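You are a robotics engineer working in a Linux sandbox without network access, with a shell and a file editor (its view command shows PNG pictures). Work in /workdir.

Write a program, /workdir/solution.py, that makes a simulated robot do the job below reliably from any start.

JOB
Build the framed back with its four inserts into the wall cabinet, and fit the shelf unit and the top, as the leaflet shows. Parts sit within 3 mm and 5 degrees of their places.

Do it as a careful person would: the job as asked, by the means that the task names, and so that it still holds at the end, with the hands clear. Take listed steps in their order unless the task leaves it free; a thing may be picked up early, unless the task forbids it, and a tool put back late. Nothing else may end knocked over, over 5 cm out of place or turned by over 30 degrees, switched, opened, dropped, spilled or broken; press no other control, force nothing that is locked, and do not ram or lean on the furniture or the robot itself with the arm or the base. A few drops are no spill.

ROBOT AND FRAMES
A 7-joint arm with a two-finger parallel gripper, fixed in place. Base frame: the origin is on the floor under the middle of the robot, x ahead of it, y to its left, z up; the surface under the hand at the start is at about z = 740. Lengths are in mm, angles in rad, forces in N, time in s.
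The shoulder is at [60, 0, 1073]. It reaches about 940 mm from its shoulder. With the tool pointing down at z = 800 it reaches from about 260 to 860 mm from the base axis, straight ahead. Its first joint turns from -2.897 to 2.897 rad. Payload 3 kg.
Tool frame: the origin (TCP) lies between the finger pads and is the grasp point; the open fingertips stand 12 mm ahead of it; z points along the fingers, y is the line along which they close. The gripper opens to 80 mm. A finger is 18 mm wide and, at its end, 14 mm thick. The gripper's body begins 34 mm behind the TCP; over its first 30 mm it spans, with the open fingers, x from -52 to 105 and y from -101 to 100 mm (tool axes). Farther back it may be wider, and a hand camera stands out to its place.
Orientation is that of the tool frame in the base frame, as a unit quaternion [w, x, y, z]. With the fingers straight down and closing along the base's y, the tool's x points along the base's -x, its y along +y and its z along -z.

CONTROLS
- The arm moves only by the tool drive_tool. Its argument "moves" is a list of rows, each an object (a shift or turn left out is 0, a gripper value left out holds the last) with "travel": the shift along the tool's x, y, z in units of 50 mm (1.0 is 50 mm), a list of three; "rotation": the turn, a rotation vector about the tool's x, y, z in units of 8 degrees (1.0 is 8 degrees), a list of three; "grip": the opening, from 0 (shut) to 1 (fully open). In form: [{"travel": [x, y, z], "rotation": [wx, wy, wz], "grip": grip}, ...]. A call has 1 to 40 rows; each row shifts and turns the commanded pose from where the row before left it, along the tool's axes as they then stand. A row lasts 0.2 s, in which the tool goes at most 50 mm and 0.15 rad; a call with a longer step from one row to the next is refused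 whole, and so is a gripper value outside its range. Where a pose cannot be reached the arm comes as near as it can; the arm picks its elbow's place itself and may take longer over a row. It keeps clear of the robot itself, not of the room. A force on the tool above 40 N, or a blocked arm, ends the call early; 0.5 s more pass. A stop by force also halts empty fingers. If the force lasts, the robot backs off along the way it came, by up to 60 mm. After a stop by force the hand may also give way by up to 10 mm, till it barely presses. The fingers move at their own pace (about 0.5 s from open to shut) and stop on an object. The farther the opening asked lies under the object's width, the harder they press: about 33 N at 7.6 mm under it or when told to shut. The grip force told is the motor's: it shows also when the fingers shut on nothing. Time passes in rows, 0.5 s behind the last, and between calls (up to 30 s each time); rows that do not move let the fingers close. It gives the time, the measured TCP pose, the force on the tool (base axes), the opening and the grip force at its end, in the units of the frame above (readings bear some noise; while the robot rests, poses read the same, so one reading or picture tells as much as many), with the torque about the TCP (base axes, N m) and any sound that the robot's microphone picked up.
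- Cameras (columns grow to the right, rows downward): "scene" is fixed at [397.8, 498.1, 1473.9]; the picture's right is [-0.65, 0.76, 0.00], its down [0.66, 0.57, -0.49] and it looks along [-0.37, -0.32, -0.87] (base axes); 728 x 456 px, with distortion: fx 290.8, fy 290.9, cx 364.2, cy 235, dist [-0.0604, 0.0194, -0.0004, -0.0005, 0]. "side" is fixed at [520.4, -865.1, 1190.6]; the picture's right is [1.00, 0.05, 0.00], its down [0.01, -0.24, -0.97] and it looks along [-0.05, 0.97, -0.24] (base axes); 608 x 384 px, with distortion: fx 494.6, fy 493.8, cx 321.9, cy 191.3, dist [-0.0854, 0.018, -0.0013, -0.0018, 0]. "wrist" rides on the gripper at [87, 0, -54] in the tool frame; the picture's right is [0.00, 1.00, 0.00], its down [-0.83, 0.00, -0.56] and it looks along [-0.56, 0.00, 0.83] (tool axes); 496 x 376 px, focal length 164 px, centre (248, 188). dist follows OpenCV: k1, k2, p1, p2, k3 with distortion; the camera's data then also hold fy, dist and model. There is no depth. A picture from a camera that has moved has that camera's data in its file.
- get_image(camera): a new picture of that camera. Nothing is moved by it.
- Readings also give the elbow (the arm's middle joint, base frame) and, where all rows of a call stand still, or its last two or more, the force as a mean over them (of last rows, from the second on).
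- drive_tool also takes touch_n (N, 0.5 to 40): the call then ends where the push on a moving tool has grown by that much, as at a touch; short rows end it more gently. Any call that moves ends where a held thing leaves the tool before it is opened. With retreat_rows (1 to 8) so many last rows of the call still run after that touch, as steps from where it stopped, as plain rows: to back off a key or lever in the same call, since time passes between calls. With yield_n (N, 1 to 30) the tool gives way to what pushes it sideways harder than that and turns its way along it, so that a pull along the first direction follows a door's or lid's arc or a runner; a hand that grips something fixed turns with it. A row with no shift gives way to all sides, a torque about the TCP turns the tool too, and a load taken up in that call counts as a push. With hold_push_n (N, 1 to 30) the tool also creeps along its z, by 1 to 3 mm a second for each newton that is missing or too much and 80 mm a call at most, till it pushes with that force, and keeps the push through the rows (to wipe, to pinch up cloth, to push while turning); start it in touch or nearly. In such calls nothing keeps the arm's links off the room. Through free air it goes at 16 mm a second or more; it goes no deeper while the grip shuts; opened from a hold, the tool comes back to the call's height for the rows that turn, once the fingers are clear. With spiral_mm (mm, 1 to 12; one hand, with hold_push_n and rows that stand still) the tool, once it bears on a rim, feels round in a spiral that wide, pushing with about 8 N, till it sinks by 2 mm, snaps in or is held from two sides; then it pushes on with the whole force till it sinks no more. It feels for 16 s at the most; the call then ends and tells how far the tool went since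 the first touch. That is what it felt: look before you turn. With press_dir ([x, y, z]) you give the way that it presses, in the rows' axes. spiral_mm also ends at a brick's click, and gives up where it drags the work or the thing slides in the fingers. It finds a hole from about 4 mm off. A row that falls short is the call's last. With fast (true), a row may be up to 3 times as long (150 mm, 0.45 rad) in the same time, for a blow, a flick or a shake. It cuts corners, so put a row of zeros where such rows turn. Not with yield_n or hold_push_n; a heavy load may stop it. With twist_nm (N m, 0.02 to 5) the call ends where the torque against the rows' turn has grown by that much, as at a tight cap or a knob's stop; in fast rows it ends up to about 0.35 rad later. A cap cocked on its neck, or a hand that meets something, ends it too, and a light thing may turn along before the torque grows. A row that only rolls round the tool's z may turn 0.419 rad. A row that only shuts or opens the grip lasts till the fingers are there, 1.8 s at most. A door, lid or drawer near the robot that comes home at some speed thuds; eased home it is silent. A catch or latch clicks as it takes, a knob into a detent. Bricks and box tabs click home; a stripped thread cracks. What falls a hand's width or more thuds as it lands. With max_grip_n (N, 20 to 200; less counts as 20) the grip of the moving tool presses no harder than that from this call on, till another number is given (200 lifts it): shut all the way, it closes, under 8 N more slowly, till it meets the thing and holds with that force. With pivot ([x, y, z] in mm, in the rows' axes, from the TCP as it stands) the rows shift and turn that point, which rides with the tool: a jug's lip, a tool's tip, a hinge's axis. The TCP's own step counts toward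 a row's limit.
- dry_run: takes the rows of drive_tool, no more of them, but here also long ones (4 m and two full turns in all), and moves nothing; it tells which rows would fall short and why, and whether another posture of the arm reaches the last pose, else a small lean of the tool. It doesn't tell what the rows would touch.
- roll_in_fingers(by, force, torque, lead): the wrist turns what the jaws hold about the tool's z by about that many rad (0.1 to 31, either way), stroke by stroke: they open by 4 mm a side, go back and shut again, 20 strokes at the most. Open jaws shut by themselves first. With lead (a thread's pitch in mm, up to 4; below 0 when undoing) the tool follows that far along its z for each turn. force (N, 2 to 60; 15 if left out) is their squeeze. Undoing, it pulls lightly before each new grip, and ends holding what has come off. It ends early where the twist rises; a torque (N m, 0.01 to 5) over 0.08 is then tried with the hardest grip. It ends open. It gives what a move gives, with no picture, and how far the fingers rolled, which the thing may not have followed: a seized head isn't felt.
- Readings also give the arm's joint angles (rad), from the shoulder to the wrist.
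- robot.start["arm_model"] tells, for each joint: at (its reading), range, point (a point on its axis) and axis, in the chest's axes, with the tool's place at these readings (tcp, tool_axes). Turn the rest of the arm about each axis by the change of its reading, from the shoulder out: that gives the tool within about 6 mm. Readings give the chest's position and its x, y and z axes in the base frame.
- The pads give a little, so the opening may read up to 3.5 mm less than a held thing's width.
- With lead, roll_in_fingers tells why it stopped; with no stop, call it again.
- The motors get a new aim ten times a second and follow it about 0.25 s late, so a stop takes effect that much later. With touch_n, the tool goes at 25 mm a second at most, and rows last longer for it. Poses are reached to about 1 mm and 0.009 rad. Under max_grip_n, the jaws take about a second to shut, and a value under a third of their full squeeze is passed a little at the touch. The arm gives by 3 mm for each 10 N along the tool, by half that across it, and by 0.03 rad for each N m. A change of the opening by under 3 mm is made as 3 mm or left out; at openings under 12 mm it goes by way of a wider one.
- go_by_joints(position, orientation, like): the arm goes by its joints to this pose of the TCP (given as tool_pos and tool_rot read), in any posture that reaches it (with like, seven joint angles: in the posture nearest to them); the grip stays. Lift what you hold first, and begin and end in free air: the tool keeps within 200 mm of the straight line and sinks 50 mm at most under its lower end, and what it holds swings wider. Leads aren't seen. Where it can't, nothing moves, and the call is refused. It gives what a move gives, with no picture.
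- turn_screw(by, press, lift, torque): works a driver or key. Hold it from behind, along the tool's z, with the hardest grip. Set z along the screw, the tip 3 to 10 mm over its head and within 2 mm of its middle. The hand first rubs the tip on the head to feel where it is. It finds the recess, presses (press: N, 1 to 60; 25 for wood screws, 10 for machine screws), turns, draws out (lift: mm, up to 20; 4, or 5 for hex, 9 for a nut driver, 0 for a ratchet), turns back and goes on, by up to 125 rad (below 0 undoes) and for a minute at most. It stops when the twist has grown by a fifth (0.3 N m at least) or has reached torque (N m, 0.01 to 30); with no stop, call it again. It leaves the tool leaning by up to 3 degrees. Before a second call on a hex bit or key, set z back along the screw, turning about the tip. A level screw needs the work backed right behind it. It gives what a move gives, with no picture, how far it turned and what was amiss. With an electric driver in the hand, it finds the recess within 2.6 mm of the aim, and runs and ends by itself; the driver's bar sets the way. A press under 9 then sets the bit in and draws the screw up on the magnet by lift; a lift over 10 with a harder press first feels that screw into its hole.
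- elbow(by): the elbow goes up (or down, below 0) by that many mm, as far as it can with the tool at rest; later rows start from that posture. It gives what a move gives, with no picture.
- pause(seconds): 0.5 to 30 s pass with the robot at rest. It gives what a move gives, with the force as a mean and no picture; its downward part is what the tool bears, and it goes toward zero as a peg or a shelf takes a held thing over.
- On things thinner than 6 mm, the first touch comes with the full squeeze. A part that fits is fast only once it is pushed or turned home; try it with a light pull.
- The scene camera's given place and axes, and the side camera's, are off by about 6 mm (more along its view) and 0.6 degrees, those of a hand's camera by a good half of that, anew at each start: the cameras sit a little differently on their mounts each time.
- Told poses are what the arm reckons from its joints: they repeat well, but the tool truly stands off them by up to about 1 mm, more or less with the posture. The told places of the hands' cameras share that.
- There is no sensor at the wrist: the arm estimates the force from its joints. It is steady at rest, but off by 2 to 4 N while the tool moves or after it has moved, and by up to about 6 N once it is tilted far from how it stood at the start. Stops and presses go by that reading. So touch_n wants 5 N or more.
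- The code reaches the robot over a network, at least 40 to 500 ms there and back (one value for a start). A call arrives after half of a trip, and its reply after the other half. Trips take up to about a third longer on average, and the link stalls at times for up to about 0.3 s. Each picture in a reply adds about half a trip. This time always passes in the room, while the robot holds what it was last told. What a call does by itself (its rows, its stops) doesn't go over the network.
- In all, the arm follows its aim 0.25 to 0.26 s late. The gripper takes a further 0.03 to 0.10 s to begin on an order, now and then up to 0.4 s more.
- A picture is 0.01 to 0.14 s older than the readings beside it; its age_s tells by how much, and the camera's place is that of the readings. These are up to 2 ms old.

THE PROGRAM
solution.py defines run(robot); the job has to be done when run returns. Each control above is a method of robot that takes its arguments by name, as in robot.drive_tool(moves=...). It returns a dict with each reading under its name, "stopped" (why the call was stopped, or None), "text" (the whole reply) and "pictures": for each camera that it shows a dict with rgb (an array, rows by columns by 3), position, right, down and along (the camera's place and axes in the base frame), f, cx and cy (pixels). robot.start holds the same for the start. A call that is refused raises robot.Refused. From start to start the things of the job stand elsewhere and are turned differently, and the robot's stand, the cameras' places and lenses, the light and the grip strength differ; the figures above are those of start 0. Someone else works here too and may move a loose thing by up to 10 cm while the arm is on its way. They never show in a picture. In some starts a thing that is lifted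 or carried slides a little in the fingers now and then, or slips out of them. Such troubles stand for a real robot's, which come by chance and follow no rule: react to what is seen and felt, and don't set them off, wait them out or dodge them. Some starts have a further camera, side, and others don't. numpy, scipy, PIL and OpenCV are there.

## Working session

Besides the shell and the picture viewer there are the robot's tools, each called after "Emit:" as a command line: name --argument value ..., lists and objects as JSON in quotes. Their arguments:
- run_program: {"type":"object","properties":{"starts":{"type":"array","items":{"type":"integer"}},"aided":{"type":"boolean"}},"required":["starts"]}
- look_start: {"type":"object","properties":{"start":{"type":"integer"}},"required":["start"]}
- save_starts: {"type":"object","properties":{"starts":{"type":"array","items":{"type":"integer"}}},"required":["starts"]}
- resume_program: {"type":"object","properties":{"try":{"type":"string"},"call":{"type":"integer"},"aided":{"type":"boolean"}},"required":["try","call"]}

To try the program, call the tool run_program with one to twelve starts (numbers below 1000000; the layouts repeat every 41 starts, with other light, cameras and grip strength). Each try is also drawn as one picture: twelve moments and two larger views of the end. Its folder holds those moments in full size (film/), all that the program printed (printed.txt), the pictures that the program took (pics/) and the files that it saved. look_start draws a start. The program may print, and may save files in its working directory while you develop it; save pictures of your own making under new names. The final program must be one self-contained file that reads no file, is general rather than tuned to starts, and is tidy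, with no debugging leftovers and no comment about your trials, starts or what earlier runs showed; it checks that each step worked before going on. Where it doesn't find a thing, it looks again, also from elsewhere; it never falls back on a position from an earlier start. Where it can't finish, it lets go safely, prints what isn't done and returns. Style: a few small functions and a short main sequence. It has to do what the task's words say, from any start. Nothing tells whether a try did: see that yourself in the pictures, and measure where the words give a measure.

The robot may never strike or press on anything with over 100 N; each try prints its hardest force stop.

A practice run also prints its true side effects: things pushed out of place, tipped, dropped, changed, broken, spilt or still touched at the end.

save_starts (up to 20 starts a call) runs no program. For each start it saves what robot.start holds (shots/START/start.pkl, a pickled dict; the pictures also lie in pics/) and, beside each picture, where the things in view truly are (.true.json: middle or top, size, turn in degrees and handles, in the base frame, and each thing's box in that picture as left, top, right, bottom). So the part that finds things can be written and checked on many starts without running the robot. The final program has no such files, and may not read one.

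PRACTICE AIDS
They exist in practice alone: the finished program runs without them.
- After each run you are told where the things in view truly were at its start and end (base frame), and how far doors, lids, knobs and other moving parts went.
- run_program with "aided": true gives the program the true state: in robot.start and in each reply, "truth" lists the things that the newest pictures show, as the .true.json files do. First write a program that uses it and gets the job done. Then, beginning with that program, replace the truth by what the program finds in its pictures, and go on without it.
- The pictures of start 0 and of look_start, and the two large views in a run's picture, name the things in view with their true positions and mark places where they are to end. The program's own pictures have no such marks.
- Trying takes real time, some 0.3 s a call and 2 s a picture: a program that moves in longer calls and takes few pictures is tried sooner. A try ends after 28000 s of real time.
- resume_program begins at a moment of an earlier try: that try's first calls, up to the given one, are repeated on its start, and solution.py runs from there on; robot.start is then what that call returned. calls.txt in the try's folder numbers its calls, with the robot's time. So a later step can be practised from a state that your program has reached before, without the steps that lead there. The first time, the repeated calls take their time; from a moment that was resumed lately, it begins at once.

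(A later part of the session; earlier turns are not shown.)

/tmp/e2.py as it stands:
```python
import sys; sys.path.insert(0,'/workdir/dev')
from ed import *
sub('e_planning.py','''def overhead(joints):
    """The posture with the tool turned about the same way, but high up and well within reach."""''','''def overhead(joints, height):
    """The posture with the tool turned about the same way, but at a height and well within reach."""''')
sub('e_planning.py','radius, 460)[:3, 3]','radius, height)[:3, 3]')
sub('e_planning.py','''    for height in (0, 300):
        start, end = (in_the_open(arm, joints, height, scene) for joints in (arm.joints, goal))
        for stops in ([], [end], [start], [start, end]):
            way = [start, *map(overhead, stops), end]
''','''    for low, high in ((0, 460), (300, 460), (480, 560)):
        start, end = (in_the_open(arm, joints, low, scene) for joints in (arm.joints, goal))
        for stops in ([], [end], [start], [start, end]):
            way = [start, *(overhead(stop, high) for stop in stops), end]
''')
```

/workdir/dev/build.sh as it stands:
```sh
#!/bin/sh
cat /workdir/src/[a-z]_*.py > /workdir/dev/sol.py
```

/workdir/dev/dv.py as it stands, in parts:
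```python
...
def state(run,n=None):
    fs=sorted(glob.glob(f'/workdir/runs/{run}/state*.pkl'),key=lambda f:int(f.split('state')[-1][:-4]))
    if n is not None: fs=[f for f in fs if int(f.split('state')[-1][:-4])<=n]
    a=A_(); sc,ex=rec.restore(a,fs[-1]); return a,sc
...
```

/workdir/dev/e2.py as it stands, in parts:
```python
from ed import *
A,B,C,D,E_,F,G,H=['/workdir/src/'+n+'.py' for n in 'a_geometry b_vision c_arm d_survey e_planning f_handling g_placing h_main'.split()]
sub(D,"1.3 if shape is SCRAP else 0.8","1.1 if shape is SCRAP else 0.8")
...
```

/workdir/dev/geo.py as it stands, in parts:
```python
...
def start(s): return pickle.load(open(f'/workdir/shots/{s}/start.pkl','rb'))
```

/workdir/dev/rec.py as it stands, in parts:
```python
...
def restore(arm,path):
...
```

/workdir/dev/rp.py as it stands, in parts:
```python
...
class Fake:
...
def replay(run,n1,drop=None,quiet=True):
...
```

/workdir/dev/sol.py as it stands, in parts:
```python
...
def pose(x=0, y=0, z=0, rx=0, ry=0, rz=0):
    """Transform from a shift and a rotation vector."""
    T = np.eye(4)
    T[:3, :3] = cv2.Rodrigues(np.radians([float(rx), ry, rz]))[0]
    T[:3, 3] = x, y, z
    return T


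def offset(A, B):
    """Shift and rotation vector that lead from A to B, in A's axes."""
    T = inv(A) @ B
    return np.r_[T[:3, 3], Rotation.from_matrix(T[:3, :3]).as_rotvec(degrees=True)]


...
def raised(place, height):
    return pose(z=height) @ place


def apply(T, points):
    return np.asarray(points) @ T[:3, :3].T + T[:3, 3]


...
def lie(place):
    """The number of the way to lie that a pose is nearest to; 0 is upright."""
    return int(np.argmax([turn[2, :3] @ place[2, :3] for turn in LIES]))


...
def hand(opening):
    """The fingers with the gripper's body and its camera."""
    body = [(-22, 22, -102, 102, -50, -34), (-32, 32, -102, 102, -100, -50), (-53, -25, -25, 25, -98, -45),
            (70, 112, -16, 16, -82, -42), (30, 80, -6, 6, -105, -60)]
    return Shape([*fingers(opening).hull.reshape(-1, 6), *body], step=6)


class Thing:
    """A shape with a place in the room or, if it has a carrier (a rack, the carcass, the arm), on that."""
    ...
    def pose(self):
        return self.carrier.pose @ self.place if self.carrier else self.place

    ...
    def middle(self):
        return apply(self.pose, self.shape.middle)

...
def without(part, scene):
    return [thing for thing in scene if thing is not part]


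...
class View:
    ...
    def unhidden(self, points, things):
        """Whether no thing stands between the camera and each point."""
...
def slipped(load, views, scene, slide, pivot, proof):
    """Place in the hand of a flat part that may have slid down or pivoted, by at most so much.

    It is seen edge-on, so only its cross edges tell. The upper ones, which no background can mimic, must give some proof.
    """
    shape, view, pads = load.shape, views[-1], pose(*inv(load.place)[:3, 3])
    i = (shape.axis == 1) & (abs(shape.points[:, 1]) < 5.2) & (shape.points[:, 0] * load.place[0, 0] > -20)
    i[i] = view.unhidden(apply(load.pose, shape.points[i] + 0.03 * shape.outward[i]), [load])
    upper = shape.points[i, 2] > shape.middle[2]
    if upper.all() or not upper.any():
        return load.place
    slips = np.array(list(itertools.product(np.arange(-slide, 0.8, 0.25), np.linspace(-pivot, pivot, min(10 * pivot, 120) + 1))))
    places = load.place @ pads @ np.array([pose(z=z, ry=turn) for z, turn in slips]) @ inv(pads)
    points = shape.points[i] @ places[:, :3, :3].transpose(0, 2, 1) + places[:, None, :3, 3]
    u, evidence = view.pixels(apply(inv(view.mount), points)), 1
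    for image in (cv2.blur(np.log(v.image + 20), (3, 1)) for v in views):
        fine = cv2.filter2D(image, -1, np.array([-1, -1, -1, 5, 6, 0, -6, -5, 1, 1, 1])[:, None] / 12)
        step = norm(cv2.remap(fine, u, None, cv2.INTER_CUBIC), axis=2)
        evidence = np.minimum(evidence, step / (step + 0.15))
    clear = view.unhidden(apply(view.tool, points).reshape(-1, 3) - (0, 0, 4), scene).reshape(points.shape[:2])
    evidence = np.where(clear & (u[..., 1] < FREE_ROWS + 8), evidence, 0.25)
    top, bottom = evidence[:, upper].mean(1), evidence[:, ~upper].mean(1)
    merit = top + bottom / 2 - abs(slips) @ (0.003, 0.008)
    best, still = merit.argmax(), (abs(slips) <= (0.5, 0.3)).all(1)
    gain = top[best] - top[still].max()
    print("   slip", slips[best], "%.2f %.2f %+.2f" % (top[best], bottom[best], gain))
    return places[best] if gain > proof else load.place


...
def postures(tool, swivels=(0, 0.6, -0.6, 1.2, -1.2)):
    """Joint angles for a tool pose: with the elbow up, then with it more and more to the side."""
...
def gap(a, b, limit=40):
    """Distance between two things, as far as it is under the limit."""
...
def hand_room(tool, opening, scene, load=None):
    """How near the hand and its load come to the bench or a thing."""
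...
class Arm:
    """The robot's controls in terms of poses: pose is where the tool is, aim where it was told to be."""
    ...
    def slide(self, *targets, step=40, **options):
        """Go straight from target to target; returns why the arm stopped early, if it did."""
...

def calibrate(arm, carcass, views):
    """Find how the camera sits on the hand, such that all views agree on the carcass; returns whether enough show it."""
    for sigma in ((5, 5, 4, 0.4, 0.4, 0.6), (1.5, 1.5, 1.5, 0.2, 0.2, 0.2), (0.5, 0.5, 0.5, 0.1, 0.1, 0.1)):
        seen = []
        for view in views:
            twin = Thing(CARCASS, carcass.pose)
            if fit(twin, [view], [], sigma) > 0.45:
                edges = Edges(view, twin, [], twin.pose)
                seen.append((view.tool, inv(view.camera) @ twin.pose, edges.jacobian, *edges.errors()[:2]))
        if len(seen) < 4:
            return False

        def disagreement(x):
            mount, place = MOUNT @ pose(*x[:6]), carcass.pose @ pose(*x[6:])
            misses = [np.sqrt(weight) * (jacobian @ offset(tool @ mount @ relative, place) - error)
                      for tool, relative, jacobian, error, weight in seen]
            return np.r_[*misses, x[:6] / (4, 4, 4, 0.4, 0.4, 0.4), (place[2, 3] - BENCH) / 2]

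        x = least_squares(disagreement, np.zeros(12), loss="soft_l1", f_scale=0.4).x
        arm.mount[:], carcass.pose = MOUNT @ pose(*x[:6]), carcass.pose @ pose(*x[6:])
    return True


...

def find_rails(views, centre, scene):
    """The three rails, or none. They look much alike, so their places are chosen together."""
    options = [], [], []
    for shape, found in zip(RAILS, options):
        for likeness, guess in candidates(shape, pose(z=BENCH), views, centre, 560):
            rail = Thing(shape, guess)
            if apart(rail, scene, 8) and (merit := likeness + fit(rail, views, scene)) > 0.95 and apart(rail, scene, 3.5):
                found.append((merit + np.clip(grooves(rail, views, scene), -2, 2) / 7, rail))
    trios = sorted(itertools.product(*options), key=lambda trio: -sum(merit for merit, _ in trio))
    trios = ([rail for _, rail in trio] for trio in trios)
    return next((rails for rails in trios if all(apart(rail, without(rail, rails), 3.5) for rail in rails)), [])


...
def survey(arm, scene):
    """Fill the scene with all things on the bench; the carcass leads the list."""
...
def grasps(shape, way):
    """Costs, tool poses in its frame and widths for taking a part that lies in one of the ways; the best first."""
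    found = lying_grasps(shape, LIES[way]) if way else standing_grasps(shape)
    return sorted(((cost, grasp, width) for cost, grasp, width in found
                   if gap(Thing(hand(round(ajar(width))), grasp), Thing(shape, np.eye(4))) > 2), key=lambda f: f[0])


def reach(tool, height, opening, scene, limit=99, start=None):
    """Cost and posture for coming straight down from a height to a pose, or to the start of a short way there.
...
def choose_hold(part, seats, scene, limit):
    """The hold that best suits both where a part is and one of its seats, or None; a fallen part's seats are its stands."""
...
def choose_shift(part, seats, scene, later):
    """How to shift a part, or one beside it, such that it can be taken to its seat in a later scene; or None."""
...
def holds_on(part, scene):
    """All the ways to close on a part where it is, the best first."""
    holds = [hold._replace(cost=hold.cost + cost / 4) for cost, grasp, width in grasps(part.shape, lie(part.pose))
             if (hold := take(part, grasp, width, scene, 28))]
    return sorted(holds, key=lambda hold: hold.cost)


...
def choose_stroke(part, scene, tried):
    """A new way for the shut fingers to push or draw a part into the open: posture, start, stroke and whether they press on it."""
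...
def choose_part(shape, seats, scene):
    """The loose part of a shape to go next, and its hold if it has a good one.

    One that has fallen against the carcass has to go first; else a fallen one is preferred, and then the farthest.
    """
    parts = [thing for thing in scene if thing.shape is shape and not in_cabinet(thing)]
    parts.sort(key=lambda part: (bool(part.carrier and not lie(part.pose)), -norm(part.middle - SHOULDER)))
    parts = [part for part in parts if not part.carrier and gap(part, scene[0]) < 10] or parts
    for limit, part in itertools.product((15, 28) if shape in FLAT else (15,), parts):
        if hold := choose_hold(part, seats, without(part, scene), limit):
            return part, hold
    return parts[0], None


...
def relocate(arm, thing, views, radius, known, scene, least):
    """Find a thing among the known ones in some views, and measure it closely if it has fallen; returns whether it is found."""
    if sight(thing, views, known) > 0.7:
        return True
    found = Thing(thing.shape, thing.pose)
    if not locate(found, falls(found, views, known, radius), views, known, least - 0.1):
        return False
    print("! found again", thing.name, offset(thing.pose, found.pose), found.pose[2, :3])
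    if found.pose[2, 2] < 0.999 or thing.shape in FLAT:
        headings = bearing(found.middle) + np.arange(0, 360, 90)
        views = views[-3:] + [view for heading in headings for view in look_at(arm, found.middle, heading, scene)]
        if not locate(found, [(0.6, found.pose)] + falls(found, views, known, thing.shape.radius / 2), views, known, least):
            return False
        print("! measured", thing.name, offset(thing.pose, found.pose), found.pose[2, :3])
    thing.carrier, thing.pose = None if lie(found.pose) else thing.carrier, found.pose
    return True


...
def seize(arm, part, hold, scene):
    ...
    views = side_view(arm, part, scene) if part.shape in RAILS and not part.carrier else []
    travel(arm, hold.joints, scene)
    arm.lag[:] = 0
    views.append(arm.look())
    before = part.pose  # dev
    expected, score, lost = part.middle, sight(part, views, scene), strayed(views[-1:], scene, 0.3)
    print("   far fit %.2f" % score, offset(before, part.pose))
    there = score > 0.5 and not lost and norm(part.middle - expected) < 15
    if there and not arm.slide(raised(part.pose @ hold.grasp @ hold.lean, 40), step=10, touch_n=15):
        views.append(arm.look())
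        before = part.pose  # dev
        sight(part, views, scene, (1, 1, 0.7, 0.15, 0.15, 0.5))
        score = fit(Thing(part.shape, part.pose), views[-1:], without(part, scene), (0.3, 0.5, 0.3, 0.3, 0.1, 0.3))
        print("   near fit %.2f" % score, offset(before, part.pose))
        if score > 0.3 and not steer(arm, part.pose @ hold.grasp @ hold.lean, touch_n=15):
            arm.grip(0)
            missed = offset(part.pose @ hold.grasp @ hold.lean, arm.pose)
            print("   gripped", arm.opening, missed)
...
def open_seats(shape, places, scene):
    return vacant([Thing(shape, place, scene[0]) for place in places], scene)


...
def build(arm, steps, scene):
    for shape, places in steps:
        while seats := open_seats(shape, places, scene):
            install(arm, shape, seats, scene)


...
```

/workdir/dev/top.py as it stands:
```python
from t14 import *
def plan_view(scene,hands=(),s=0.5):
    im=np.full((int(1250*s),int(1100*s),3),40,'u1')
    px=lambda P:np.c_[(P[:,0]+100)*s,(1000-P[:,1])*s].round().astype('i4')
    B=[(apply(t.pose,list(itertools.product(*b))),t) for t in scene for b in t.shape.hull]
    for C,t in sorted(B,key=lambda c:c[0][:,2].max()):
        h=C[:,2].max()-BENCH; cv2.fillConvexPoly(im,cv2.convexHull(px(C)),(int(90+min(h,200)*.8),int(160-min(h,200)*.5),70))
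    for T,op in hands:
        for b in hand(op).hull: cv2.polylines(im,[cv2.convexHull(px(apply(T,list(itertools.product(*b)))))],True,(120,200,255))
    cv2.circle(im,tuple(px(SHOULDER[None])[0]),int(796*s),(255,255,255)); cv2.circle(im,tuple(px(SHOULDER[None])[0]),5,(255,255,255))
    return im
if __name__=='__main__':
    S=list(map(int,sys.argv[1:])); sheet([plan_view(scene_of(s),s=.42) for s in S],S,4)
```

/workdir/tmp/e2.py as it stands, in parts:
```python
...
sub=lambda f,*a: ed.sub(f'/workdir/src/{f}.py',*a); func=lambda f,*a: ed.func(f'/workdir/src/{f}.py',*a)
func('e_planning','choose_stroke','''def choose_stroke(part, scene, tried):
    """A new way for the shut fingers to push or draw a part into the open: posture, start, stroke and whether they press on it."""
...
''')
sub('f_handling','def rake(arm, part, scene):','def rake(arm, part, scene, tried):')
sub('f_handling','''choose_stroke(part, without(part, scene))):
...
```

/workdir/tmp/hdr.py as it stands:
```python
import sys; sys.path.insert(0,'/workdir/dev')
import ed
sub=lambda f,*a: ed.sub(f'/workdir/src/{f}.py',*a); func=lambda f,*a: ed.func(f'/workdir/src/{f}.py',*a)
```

```bash
cd /workdir && awk '/^STEP 10/{f=1} f' runs/041_start396/log.txt | grep -v '#.*w=[0-9.]* $' | grep -v "travel\|^    insert\|crack" | cut -c1-170 | head -90; cat dev/rp.py; free -m
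```

```text
STEP 10 insert
   hold insert 7.7 [  -0.     13.74  -34.5   -39.46 -102.8   102.8 ] [0. 0. 0. 0. 0. 0.]
  #528 picture
   watch [('carcass', 0.78), ('top', 0.74), ('insert', 0.64)]
   far fit 0.63 [ 0.7  -0.46  0.2  -0.   -0.54  0.01]
  #531 picture
   near fit 0.54 [-0.49 -1.07 -0.2   0.    0.19 -0.  ]
   gripped 67.4 [ 0.25 -0.42 -0.92 -0.08  0.24  0.04]
  #542 picture
  #545 picture
   fit insert 0.95 [-0.2  -0.21 -0.29 -0.31 -0.2   0.01] 0.92 [-0.28 -0.28 -6.1  -0.13 -0.28 -0.18]
  #548 picture
  #551 picture
   fit insert 0.96 [-0.04 -0.05 -0.68 -0.01  0.01 -0.  ] 0.88 [ -0.1   -0.04 -12.     0.04  -0.04  -0.05]
   at [ 0.  0. 18.  0.  0.  0.] [-0.1   0.66 18.    0.13 -0.05 -0.18] 
   at [ 0.  0. 15.  0.  0.  0.] [ 0.46 -0.04 15.7   0.13 -0.05 -0.18] 
   at [ 0.  0. -3.  0.  0.  0.] [-0.17 -0.77 -0.16 -0.22  0.03 -0.05] 
  #556 picture
   fit insert 0.92 [-0.07 -0.04 -0.    0.02 -0.06  0.  ] 0.92 [-0.09 -0.06 -0.    0.05 -0.1   0.  ]
   end [-0.29 -0.4  -0.57 -0.14  0.05 -0.03] left -0.6
! stood up insert 2
   hold insert 5.7 [  39.5    0.   -22.    -0.  -138.    -0. ] [0. 0. 0. 0. 0. 0.]
  #565 picture
   watch [('carcass', 0.72), ('top', 0.77)]
   far fit 0.28 [ 0.26  1.13  0.1   0.19  0.01 -0.01]
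  #569 picture
  #572 picture
  #575 picture
   watch [('carcass', 0.69), ('top', 0.82)]
! found again insert [   0.4     6.79   68.12 -179.49   12.1     0.85] [-0.99  0.13  0.01]
  #578 picture
  #581 picture
  #584 picture
  #587 picture
! measured insert [  0.04   6.89  68.47 179.43 -12.02  -0.57] [-0.99  0.13  0.  ]
   hold insert 5.7 [ 39.5    0.   -47.   -64.51  -0.   168.04] [0. 0. 0. 0. 0. 0.]
  #591 picture
   watch [('carcass', 0.76), ('top', 0.8), ('insert', 0.83)]
   far fit 0.82 [ 0.28  0.04 -1.96 -2.91  0.38  0.  ]
  #594 picture
   near fit 0.83 [ 0.2   0.02 -0.37  0.   -0.01 -0.02]
  #595 drive t=911.2 p=[589.4, 188.7, 872.9] F=[-0.1, -2.7, 2.5] T=[0.02, 0.18, -0.05] w=13.4 stopped in row 4: the force on the tool changed by as much a
  #599 picture
  #602 picture
  #605 picture
   watch [('carcass', 0.72), ('top', 0.82)]
! found again insert [-0.4  -0.51  0.33  0.28 -0.43 -0.66] [-0.99  0.12  0.01]
  #608 picture
  #611 picture
  #614 picture
  #617 picture
! measured insert [-0.33  0.02 -0.2   0.39  0.06 -0.17] [-0.99  0.13  0.  ]
   hold insert 5.7 [ 39.5    0.   -47.   -64.51  -0.   168.04] [0. 0. 0. 0. 0. 0.]
  #621 picture
   watch [('carcass', 0.76), ('top', 0.79), ('insert', 0.83)]
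   far fit 0.82 [ 0.14  0.06 -5.19 -2.92  0.38  0.13]
  #624 picture
   near fit 0.83 [ 0.1  -0.02 -0.53 -0.07  0.01  0.08]
  #625 drive t=970.4 p=[587.5, 190.6, 872.7] F=[0.0, -3.7, 0.4] T=[0.31, 0.35, -0.06] w=13.4 stopped in row 4: the force on the tool changed by as much a
  #629 picture
  #632 picture
  #635 picture
   watch [('carcass', 0.72), ('top', 0.84)]
! found again insert [-0.14 -1.09  0.69  0.19 -0.84 -1.19] [-0.99  0.11  0.02]
  #638 picture
  #641 picture
  #644 picture
  #647 picture
! measured insert [-0.2   0.04 -0.3  -0.02  0.06 -0.06] [-0.99  0.13  0.  ]
   hold insert 5.7 [ 39.5    0.   -47.   -64.51  -0.   168.04] [0. 0. 0. 0. 0. 0.]
  #651 picture
   watch [('carcass', 0.75), ('top', 0.8), ('insert', 0.84)]
   far fit 0.85 [-0.19  0.3  -0.4  -2.96  0.39  0.01]
  #654 picture
   near fit 0.77 [-0.09  0.01 -0.09 -0.1   0.02  0.1 ]
  #655 drive t=1030.0 p=[590.8, 187.9, 872.4] F=[0.3, -1.4, -1.5] T=[0.04, 0.29, -0.09] w=13.4 stopped in row 4: the force on the tool changed by as much a
  #659 picture
  #662 picture
  #665 picture
   watch [('carcass', 0.71), ('top', 0.83)]
! found again insert [ 0.09  0.08  0.17  0.27 -0.26 -0.1 ] [-0.99  0.13  0.01]
  #668 picture
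  #671 picture
  #674 picture
  #677 picture
! measured insert [ 0.35 -0.05 -0.49 -0.07 -0.08 -0.1 ] [-0.99  0.13  0.  ]
   hold insert 5.7 [ 39.5    0.   -47.   -64.51  -0.   168.04] [0. 0. 0. 0. 0. 0.]
  #681 picture
   watch [('carcass', 0.77), ('top', 0.78), ('insert', 0.84)]
   far fit 0.84 [ 0.06 -0.02 -0.56 -3.13  0.41 -0.02]
"""Replay a run's recorded replies from a saved state up to a call number; returns arm, scene."""
from top import *
sol.shift=shift
class End(BaseException): pass
class Fake:
    class Refused(Exception): pass
    def __init__(s,run,n0,n1):
        s.L=rec.load('/workdir/runs/'+run); s.n=n0; s.n1=n1
        s.start=next(r for _,_,r in s.L[n0::-1] if not isinstance(r,str) and 'tool_pos' in r)
    def __getattr__(s,name):
        def call(**kw):
            if s.n>=s.n1 or s.n+1>=len(s.L): raise End
            s.n+=1; nm,_,r=s.L[s.n]
            if nm!=name: print('replay diverges at',s.n,nm,name); raise End
            if isinstance(r,str): raise s.Refused(r)
            return r
        return call
def replay(run,n1,drop=None,quiet=True):
    fs=sorted(int(f.split('state')[-1][:-4]) for f in glob.glob(f'/workdir/runs/{run}/state*.pkl'))
    n0=max(n for n in fs[:-1] if n<n1); r=Fake(run,n0,n1); arm=Arm(r); scene=rec.restore(arm,f'/workdir/runs/{run}/state{n0}.pkl')[0]
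    fetch0=sol.fetch; todo=[drop] if drop else []
    def clumsy(arm,shape,seats,scene):
        seat=fetch0(arm,shape,seats,scene)
        if todo:
            todo.pop(); load,arm.load=arm.load,None
            for _ in range(3+(drop=='swing')): arm.read(r.drive_tool())
            arm.aim=arm.pose; arm.load=load; raise Dropped()
        return seat
    sol.fetch=clumsy
    with contextlib.redirect_stdout(io.StringIO() if quiet else sys.stdout):
        try: build(arm,FRAME+FILLING,scene)
        except End: pass
        except Trouble as t: print('trouble',t,file=sys.stderr); arm.tb=t.__traceback__
    sol.fetch=fetch0
    return arm,scene
def frame_of(tb,name):
    while tb:
        if tb.tb_frame.f_code.co_name==name: f=tb.tb_frame.f_locals
        tb=tb.tb_next
    return f
def keep(arm,scene,name,**extra):
    class R: n=0
    cwd=os.getcwd(); os.chdir('/workdir/tmp'); rec.save(R,arm,scene,joints=arm.joints,pose=arm.pose,opening=arm.opening,**extra); os.rename('state0.pkl',name+'.pkl'); os.chdir(cwd)
def back(name):
    a=A_(); sc,ex=rec.restore(a,f'/workdir/tmp/{name}.pkl'); a.__dict__.update(ex); return a,sc
def gym_replay(run,step,n1=10**6,quiet=True):
    """Replay one practice drop of a gym run; returns arm, scene (arm.tb = traceback of a Trouble)."""
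    L=open(f'/workdir/runs/{run}/log.txt').read().split('\n'); i=next(i for i,l in enumerate(L) if l.startswith(f'STEP {step} '))
    n0=int(L[i-1].split()[-1]); name=L[i].split(None,2)[2]; kind=next((l.split()[-1] for l in L[i:] if 'practice drop' in l),None)
    r=Fake(run,n0,n1); arm=Arm(r); scene=rec.restore(arm,f'/workdir/runs/{run}/state{n0}.pkl')[0]; only=[]; f0,c0=sol.fetch,sol.choose_part
    def clumsy(arm,shape,seats,scene):
        seat=f0(arm,shape,seats,scene)
        if not only:
            only.append(arm.load); load,arm.load=arm.load,None
            for _ in range(3+(kind=='swing')): arm.read(r.drive_tool())
            arm.aim=arm.pose; arm.load=load; raise Dropped()
        if in_cabinet(seat): raise End
        return seat
    sol.fetch=clumsy; sol.choose_part=lambda sh,se,sc:(only[0],choose_hold(only[0],se,without(only[0],sc),15)) if only else c0(sh,se,sc)
    shape,places=next(s for s in FRAME+FILLING if NAMES[s[0]].startswith(name))
    with contextlib.redirect_stdout(io.StringIO() if quiet else sys.stdout):
        try: install(arm,shape,open_seats(shape,places,scene),scene)
        except End as t: arm.tb=t.__traceback__
        except Trouble as t: print('trouble',t,file=sys.stderr); arm.tb=t.__traceback__
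    sol.fetch,sol.choose_part=f0,c0; arm.part=only[0] if only else None
    return arm,scene
               total        used        free      shared  buff/cache   available
Mem:            3984         394        3270          13         566        3589
Swap:              0           0           0
```

```bash
cd /workdir && awk '/^STEP 1/{f=1} f' runs/041_start406/log.txt | grep -v '#.*w=[0-9.]* $' | grep -v "travel\|^    stile\|crack" | cut -c1-170 | head -70; cat dev/t92.py
```

```text
STEP 1 stile
   hold stile 3.1 [  12.    0. -143.    0.  -12.    0.] [0. 0. 0. 0. 0. 0.]
  #130 picture
   watch [('top rail', 0.93)]
   far fit 0.70 [ 0.18 -0.29  1.15  0.    0.03 -0.26]
  #133 picture
   near fit 0.65 [ 0.1   0.23  0.16  0.04  0.04 -0.02]
   gripped 12.1 [ 0.53  0.04 -0.2   0.28  0.05  0.06]
  #137 drive t=331.4 p=[419.1, 689.8, 979.5] F=[-0.1, -0.7, 0.3] T=[-0.13, -0.03, -0.08] w=0.0 stopped in row 2: the held thing left the tool; the commande
! dropped stile at [419.45 702.25 919.4 ] home [418.99 702.05 829.59]
  #141 picture
  #144 picture
  #147 picture
   watch [('carcass', 0.7), ('top', 0.72), ('middle rail', 0.66), ('top rail', 0.86)]
! found again stile [  82.58   25.81    0.34  -12.51  113.1  -110.64] [-0.15 -0.99  0.01]
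! measured stile [ 143.42 -128.1     0.53   32.19 -117.14 -120.68] [-0.16  0.99 -0.  ]
   hold stile 18.2 [  12.    0. -156.    0.   12.    0.] [0. 0. 0. 0. 0. 0.]
  #151 picture
   watch [('top rail', 0.66), ('stile', 0.83)]
   far fit 0.05 [ 0.47  0.58  0.08 -0.01 -0.    0.02]
  #155 picture
  #158 picture
  #161 picture
   watch [('carcass', 0.7), ('top', 0.74), ('middle rail', 0.76), ('top rail', 0.87), ('stile', 0.8)]
! found again stile [ 0.23 -1.37 -0.25 -9.59 -0.14  0.23] [ 0.   -0.17  0.99]
  #165 picture
! measured stile [-0.03 -1.09  0.69 -9.41  0.07  0.15] [-0.   -0.16  0.99]
  #169 picture
  #172 picture
  #175 picture
   watch [('carcass', 0.69), ('top', 0.69), ('middle rail', 0.66), ('top rail', 0.87)]
   slid 0 115.7 115.7
Not done, as the hand cannot get at the stile. Still to fit: stile, stile, muntin, insert, insert, middle rail, shelf unit, muntin, insert, insert, top rail, top.
== state 176
! end
real 693 s, waiting 267 s, 176 calls
from dv import *
run=sys.argv[1]; step=int(sys.argv[2]); which=eval(sys.argv[3]); cols=int(sys.argv[4]); sc_=float(sys.argv[5])
a,sc=state(run); vs=views_of(run,a.mount,True); ids=step_pics(run,step); print(len(ids),ids)
ids=[ids[k] for k in which if k<len(ids)]
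sheet([vs[i].image.astype('u1')[:330] for i in ids],ids,cols,scale=sc_)
```

```bash
cd /workdir/dev && python3 t92.py 041_start406 1 'range(0,12)' 3 0.95 && cp ../tmp/a.png ../tmp/a406.png && python3 t92.py 041_start396 10 'range(6,18)' 3 0.95 && cp ../tmp/a.png ../tmp/a396.png
```

```text
13 [130, 133, 141, 144, 147, 151, 155, 158, 161, 165, 169, 172, 175]
87 [528, 531, 542, 545, 548, 551, 556, 565, 569, 572, 575, 578, 581, 584, 587, 591, 594, 599, 602, 605, 608, 611, 614, 617, 621, 624, 629, 632, 635, 638, 641, 644, 647, 651, 654, 659, 662, 665, 668, 671, 674, 677, 681, 684, 689, 692, 695, 698, 701, 704, 707, 711, 714, 719, 722, 725, 728, 731, 734, 737, 741, 744, 749, 752, 755, 758, 761, 764, 767, 771, 774, 779, 782, 785, 788, 791, 794, 797, 801, 804, 809, 812, 815, 818, 821, 824, 827]
```

View /workdir/tmp/a406.png

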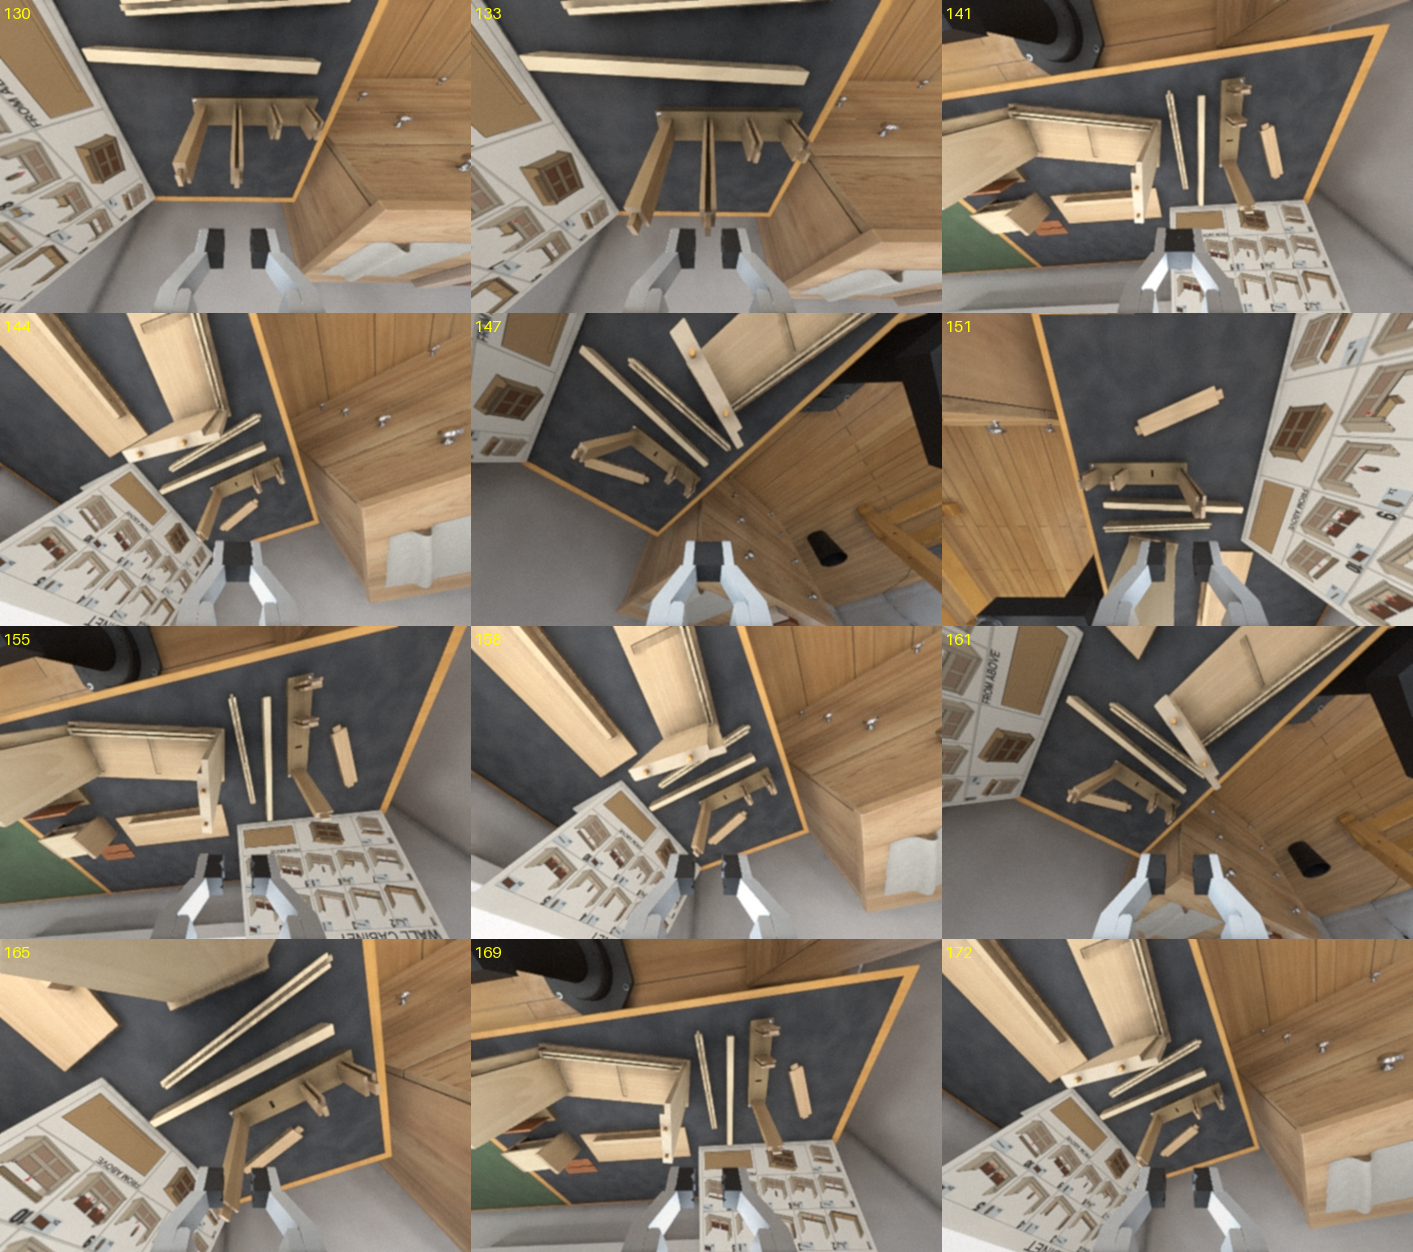

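View /workdir/tmp/a396.png

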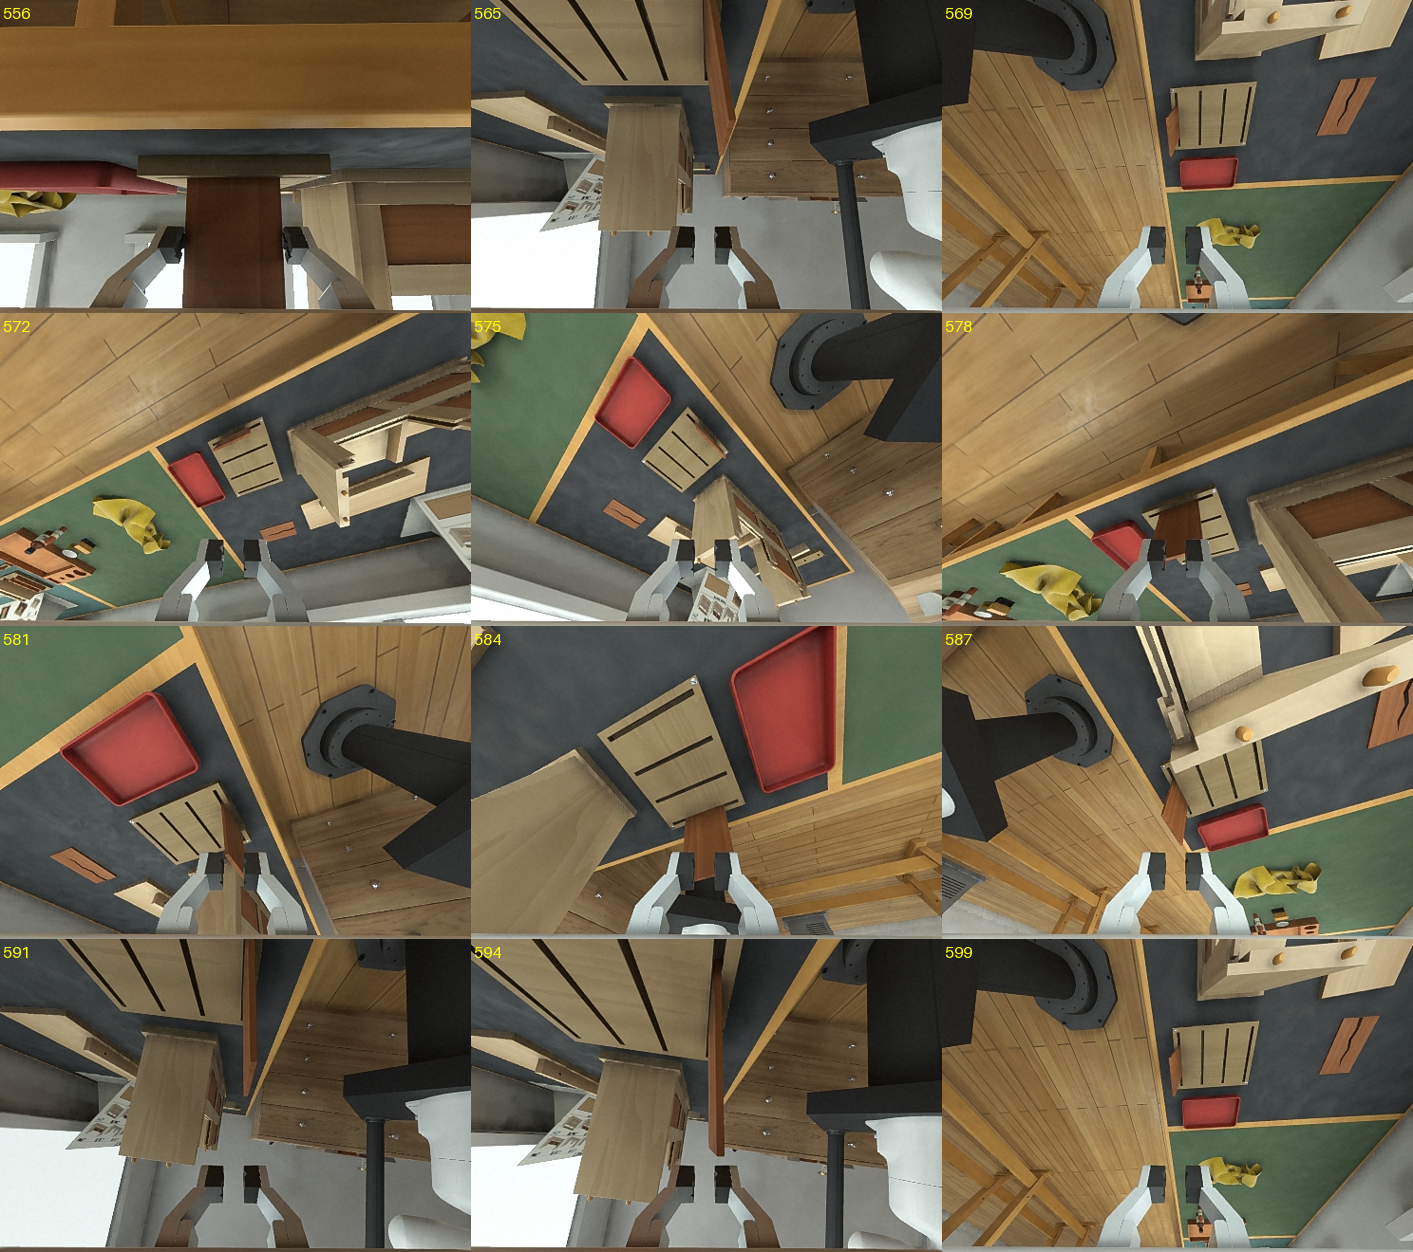

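```bash
cd /workdir/dev && cat > t121.py <<'E'
from top import *
a,sc=state('041_start406',176); S=[t for t in sc if t.shape is STILE]; seats=open_seats(*FRAME[1],sc)
for part in S:
    o=without(part,sc); print(part.middle.round(),lie(part.pose),part.carrier and part.carrier.name)
    if not lie(part.pose):
        for cost,g,w in grasps(STILE,0)[:40:3]:
            out=[]
            for roll in (0,9,-9):
                T=part.pose@g@pose(rx=roll); h=Thing(hand(17),T)
                out.append((round(hand_room(T,17,o),1),min(o,key=lambda t:gap(h,t)).name,len(list(postures(T))),round(reach(T,90,17,o)[0],1)))
            print(round(cost,1),offset(DOWN,g).round(),out)
        c=part.carrier; part.carrier,part.place=None,part.pose; h=choose_hold(part,seats,o,28); print('loose',h and (h.cost,offset(np.eye(4),h.lean)))
    else:
        for oo in (o,[t for t in o if t.shape is not STILE]):
            t0=time.time(); H=holds_on(part,oo); print(len(H),[round(h.cost) for h in H[:5]]); p=choose_shift(part,seats,oo+[part],oo); print('shift',p and (p[0].name,offset(part.pose,p[2].pose).round(),p[3]),time.time()-t0)
            p=choose_stroke(part,oo,[]); print('stroke',p and p[2:],time.time()-t0)
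E
timeout 560 python3 t121.py
```

```text
[485. 701. 830.] 0 post rack
0.0 [   5.    0. -143.    0.    0.    0.] [(np.float64(40.0), 'carcass', 0, inf), (np.float64(40.0), 'carcass', 0, inf), (np.float64(40.0), 'carcass', 0, inf)]
0.0 [  12.    0. -143.   -0.   -0. -180.] [(np.float64(40.0), 'carcass', 0, inf), (np.float64(40.0), 'carcass', 0, inf), (np.float64(40.0), 'carcass', 0, inf)]
1.0 [   5.    0. -143.    0.  -12.    0.] [(np.float64(40.0), 'carcass', 0, inf), (np.float64(40.0), 'carcass', 0, inf), (np.float64(40.0), 'carcass', 0, inf)]
1.0 [   5.    0. -143.   19.    0. -179.] [(np.float64(40.0), 'carcass', 0, inf), (np.float64(40.0), 'carcass', 0, inf), (np.float64(40.0), 'carcass', 0, inf)]
1.0 [  12.    0. -143.  -19.   -0. -179.] [(np.float64(40.0), 'carcass', 0, inf), (np.float64(40.0), 'carcass', 5, inf), (np.float64(40.0), 'carcass', 0, inf)]
1.0 [  -2.    0. -143.    0.   12.    0.] [(np.float64(40.0), 'carcass', 0, inf), (np.float64(40.0), 'carcass', 0, inf), (np.float64(40.0), 'carcass', 2, np.float64(3.2))]
1.5 [   5.    0. -149.    0.    0.    0.] [(np.float64(40.0), 'carcass', 0, inf), (np.float64(40.0), 'carcass', 0, inf), (np.float64(40.0), 'carcass', 0, inf)]
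1.5 [  12.    0. -149.   -0.   -0. -180.] [(np.float64(40.0), 'carcass', 0, inf), (np.float64(40.0), 'carcass', 0, inf), (np.float64(40.0), 'carcass', 0, inf)]
2.0 [   5.    0. -143.    0.  -24.    0.] [(np.float64(40.0), 'carcass', 0, inf), (np.float64(40.0), 'carcass', 0, inf), (np.float64(40.0), 'carcass', 0, inf)]
2.0 [   5.    0. -143.   37.    0. -176.] [(np.float64(40.0), 'carcass', 0, inf), (np.float64(40.0), 'carcass', 0, inf), (np.float64(40.0), 'carcass', 0, inf)]
2.0 [  12.    0. -143.  -37.   -0. -176.] [(np.float64(40.0), 'carcass', 5, np.float64(0.0)), (np.float64(40.0), 'carcass', 5, np.float64(0.0)), (np.float64(40.0), 'carcass', 5, inf)]
2.0 [  -2.    0. -143.    0.   24.    0.] [(np.float64(40.0), 'carcass', 0, inf), (np.float64(40.0), 'carcass', 0, inf), (np.float64(40.0), 'carcass', 1, np.float64(1.6))]
2.5 [   5.    0. -149.    0.  -12.    0.] [(np.float64(40.0), 'carcass', 0, inf), (np.float64(40.0), 'carcass', 0, inf), (np.float64(40.0), 'carcass', 0, inf)]
2.5 [   5.    0. -149.   19.    0. -179.] [(np.float64(40.0), 'carcass', 0, inf), (np.float64(40.0), 'carcass', 0, inf), (np.float64(40.0), 'carcass', 0, inf)]
loose None
[470. 814. 747.] 4 None
0 []
shift None 0.8274388313293457
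stroke None 45.08855223655701
0 []
shift None 0.4840531349182129
stroke None 39.583935022354126
```

```bash
cd /workdir/dev && cat > t122.py <<'E'
from rp import *
import resource,tracemalloc
r=Fake('041_start398',124,10**6); print(sorted(glob.glob('/workdir/runs/041_start398/state*')))
E
python3 t122.py; grep -n "== state" ../runs/041_start398/log.txt; cat > t122.py <<'E'
from rp import *
import resource,tracemalloc
run='041_start398'; n0=max(int(f.split('state')[-1][:-4]) for f in glob.glob(f'/workdir/runs/{run}/state*.pkl'))
r=Fake(run,n0,10**6); arm=Arm(r); scene=rec.restore(arm,f'/workdir/runs/{run}/state{n0}.pkl')[0]
print('rss',resource.getrusage(0).ru_maxrss//1024)
tracemalloc.start()
try: build(arm,FRAME+FILLING,scene)
except End: print('end at',r.n)
print('peak MB',tracemalloc.get_traced_memory()[1]/1e6,'rss',resource.getrusage(0).ru_maxrss//1024)
E
timeout 300 python3 t122.py | tail -12
```

```text
['/workdir/runs/041_start398/state124.pkl', '/workdir/runs/041_start398/state28.pkl', '/workdir/runs/041_start398/state80.pkl']
34:== state 28
109:== state 80
172:== state 124
   hold stile 3.1 [  12.    0. -143.    0.  -12.    0.] [0. 0. 0. 0. 0. 0.]
   travel 40 2 [0, 0]
   watch [('top rail', 0.98)]
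   far fit 0.90 [-0.33 -0.14 -0.19  0.07  0.01  0.01]
   near fit 0.90 [-0.07 -0.09 -0.03  0.03  0.01 -0.07]
   gripped 12.0 [-0.09  0.77  0.05  0.09  0.07 -0.11]
   travel 28 2 [0, 0]
   slip [ 0.  -0.4] 0.51 0.50 -0.02
   held [-0.   -0.39 -0.   -0.04  0.   -0.01]
   fit carcass 0.90 [ 0.35 -0.71 -0.04 -0.    0.    0.06] 0.90 [ 0.59 -0.8   0.2  -0.    0.    0.14]
end at 141
peak MB 596.458065 rss 701
```

```bash
cd /workdir && (cat tmp/hdr.py; cat <<'E'
sub('b_vision','''    clear = view.unhidden(apply(view.tool, points).reshape(-1, 3) - (0, 0, 4), scene).reshape(points.shape[:2])
''','''    batches = np.array_split(apply(view.tool, points).reshape(-1, 3) - (0, 0, 4), 40)
    clear = np.concatenate([view.unhidden(batch, scene) for batch in batches]).reshape(points.shape[:2])
''')
sub('f_handling','''    thing.carrier, thing.pose = None if lie(found.pose) else thing.carrier, found.pose
''','''    toppled = abs(found.pose[2, :3] @ thing.pose[2, :3]) < 0.7
    thing.carrier, thing.pose = None if toppled else thing.carrier, found.pose
''')
sub('f_handling','''    if there and not arm.slide(raised(part.pose @ hold.grasp @ hold.lean, 40), step=10, touch_n=15):
''','''    across = (part.pose @ hold.grasp)[:3, 1]
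    above = pose(*40 * ((0, 0, 1) - across[2] * across))       # along the part's faces, as it may lean
    if there and not arm.slide(above @ part.pose @ hold.grasp @ hold.lean, step=10, touch_n=15):
''')
sub('e_planning','if not part.carrier and gap(part, scene[0]) < 10] or parts','if gap(part, scene[0]) < 10] or parts')
E
) > tmp/e2.py; python3 tmp/e2.py; dev/build.sh; cd dev; timeout 300 python3 t122.py | tail -4; cat > t123.py <<'E'
from rp import *
import resource,tracemalloc
def watch(name):
    f=getattr(sol,name)
    def g(*a,**k):
        tracemalloc.reset_peak(); b=tracemalloc.get_traced_memory()[0]; r=f(*a,**k); P[name]=max(P.get(name,0),round((tracemalloc.get_traced_memory()[1]-b)/1e6)); return r
    setattr(sol,name,g)
P={}
for n in ('falls','slipped','locate','choose_part','find_rails','calibrate','travel'): watch(n)
tracemalloc.start()
run='041_start406'; r=Fake(run,0,28); arm=Arm(r); scene=[]
with contextlib.redirect_stdout(io.StringIO()):
    try: survey(arm,scene)
    except End: pass
print(P,resource.getrusage(0).ru_maxrss//1024)
replay(run,150); print(P,resource.getrusage(0).ru_maxrss//1024)
E
timeout 500 python3 t123.py
```

```text
   held [-0.   -0.39 -0.   -0.04  0.   -0.01]
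   fit carcass 0.90 [ 0.35 -0.71 -0.04 -0.    0.    0.06] 0.90 [ 0.59 -0.8   0.2  -0.    0.    0.14]
end at 141
peak MB 51.547022 rss 178
{'locate': 47, 'calibrate': 24, 'find_rails': 36} 219
{'locate': 47, 'calibrate': 24, 'find_rails': 36, 'choose_part': 1, 'travel': 1, 'falls': 67} 249
```

```bash
cd /workdir && for f in runs/0[2-4]*/log.txt; do if grep -q "left the tool" $f; then r=$(dirname $f | xargs basename); awk -v r=$r '/^STEP/{s=$2" "$3} /left the tool/{print r, s, $1,$2, $4,$5,$6, "prev:", p} {if($1~/^#/) p=$2; else p=$1}' $f; grep -A0 "^! dropped" $f | head -3; tail -3 $f | grep "Not done" | cut -c1-70; fi; done 2>/dev/null | cut -c1-150
```

```text
024_start46 2 stile #163 drive p=[92.1, 642.9, 978.5] prev: drive
! dropped stile at [ 83.53 651.42 918.75] home [ 83.77 651.97 828.25]
025_start127 4 insert #238 drive p=[611.8, 320.6, 878.5] prev: drive
! dropped insert at [622.51 309.84 866.92] home [623.46 309.5  777.01]
028_start194 0 bottom #59 go_by p=[449.4, 433.6, 1135.8] prev: go_by
! dropped bottom rail at [ 465.96  361.37 1125.04] home [349.64 474.22 755.16]
028_start54 2 stile #118 drive p=[339.8, 607.3, 978.8] prev: drive
! dropped stile at [331.2  616.21 918.71] home [332.12 616.32 828.63]
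028_start64 5 insert #281 go_by p=[598.4, 122.2, 878.9] prev: travel
! dropped insert at [588.26 132.42 866.53] home [587.97 133.02 776.93]
030_start194 2 stile #189 drive p=[759.5, 289.1, 848.4] prev: drive
! dropped shelf unit at [817.21 250.32 803.66] home [815.89 250.29 787.65]
030_start3 0 bottom #45 drive p=[385.4, 438.6, 853.8] prev: drive
030_start3 2 stile #197 drive p=[404.7, 514.2, 893.6] prev: gripped
! dropped bottom rail at [385.95 439.16 843.74] home [385.96 438.67 753.53]
--
! dropped stile at [ 275.54  520.02 1047.11] home [263.28 548.64 827.19]
030_start64 0 bottom #60 go_by p=[508.9, 407.8, 1011.1] prev: travel
! dropped bottom rail at [ 509.14  408.54 1001.  ] home [629.34 529.06 754.49]
031_start5 2 shelf #151 drive p=[626.4, 207.0, 917.7] prev: drive
! dropped middle rail at [253.76 538.96 974.72] home [182.73 599.69 754.3 ]
--
! dropped insert at [517.69 203.03 845.95] home [517.7  203.62 777.19]
033_start220 12 top #603 go_by p=[499.6, 369.6, 1057.3] prev: travel
! dropped top at [ 531.54  402.9  1048.72] home [598.93 426.72 758.67]
033_start223 0 bottom #53 drive p=[459.7, 394.7, 791.0] prev: fit
! dropped bottom rail at [439.01 409.21 780.87] home [307.44 574.68 754.75]
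035_start259 10 insert #481 drive p=[693.1, 97.4, 879.9] prev: drive
! dropped insert at [693.52  96.96 868.35] home [694.12  97.86 778.05]
035_start276 7 shelf #397 go_by p=[776.6, 306.4, 970.2] prev: travel
! dropped shelf unit at [807.85 244.2  929.51] home [816.99 251.25 788.24]
035_start281 6 middle #334 drive p=[462.3, 614.5, 789.7] prev: gripped
! dropped middle rail at [444.92 596.94 778.8 ] home [444.49 597.18 754.  ]
036_start290 6 middle #318 drive p=[368.3, 479.8, 854.6] prev: drive
036_start290 6 middle #585 drive p=[662.6, 56.8, 1067.3] prev: drive
! dropped middle rail at [350.42 462.18 844.34] home [350.95 462.25 754.14]
--
! dropped middle rail at [658.95  60.95 961.9 ] home [659.15  61.52 872.32]
036_start299 12 top #698 go_by p=[460.1, 446.9, 983.9] prev: travel
! dropped top at [491.64 480.62 976.67] home [522.87 504.81 758.43]
036_start313 1 stile #91 go_by p=[407.2, 352.2, 1162.4] prev: go_by
! dropped stile at [ 414.57  343.35 1102.69] home [263.07 619.2  827.71]
036_start319 0 bottom #52 drive p=[224.6, 340.9, 932.2] prev: fit
! dropped bottom rail at [207.18 357.95 925.01] home [-32.97 503.62 755.25]
037_start337 11 top #534 go_by p=[147.6, 568.5, 935.8] prev: travel
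037_start337 11 top #577 drive p=[216.4, 634.1, 846.8] prev: drive
! dropped top rail at [164.85 586.98 925.7 ] home [159.32 565.74 753.92]
--
! dropped top rail at [155.18 581.22 834.85] home [154.89 581.31 745.05]
037_start355 1 stile #86 drive p=[255.3, 769.3, 932.2] prev: gripped
! dropped stile at [263.84 760.7  858.64] home [263.45 760.82 829.14]
037_start357 9 insert #500 go_by p=[549.3, 245.1, 1164.5] prev: go_by
! dropped insert at [ 549.34  245.18 1152.78] home [658.69 204.16 778.38]
037_start359 5 insert #294 go_by p=[444.5, 265.1, 1050.2] prev: drive
! dropped insert at [ 455.57  255.04 1038.53] home [517.42 133.18 776.52]
037_start361 10 insert #485 go_by p=[570.8, 125.2, 918.5] prev: travel
037_start361 10 insert #517 drive p=[632.5, 88.4, 797.6] prev: gripped
! dropped insert at [566.48 139.59 907.33] home [552.99  97.79 776.87]
--
! dropped insert at [632.62  88.37 843.63] home [633.59  87.98 761.14]
041_start378 6 middle #326 drive p=[215.0, 568.4, 794.5] prev: drive
! dropped middle rail at [179.38 533.64 790.34] home [178.53 534.94 753.25]
041_start388 12 top #590 drive p=[627.7, 416.8, 856.8] prev: drive
! dropped top at [628.88 462.81 847.75] home [629.95 462.3  757.44]
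041_start396 5 insert #278 drive p=[668.7, 264.0, 878.7] prev: drive
! dropped insert at [658.54 274.13 867.37] home [658.66 274.66 777.07]
041_start406 1 stile #137 drive p=[419.1, 689.8, 979.5] prev: drive
! dropped stile at [419.45 702.25 919.4 ] home [418.99 702.05 829.59]
```

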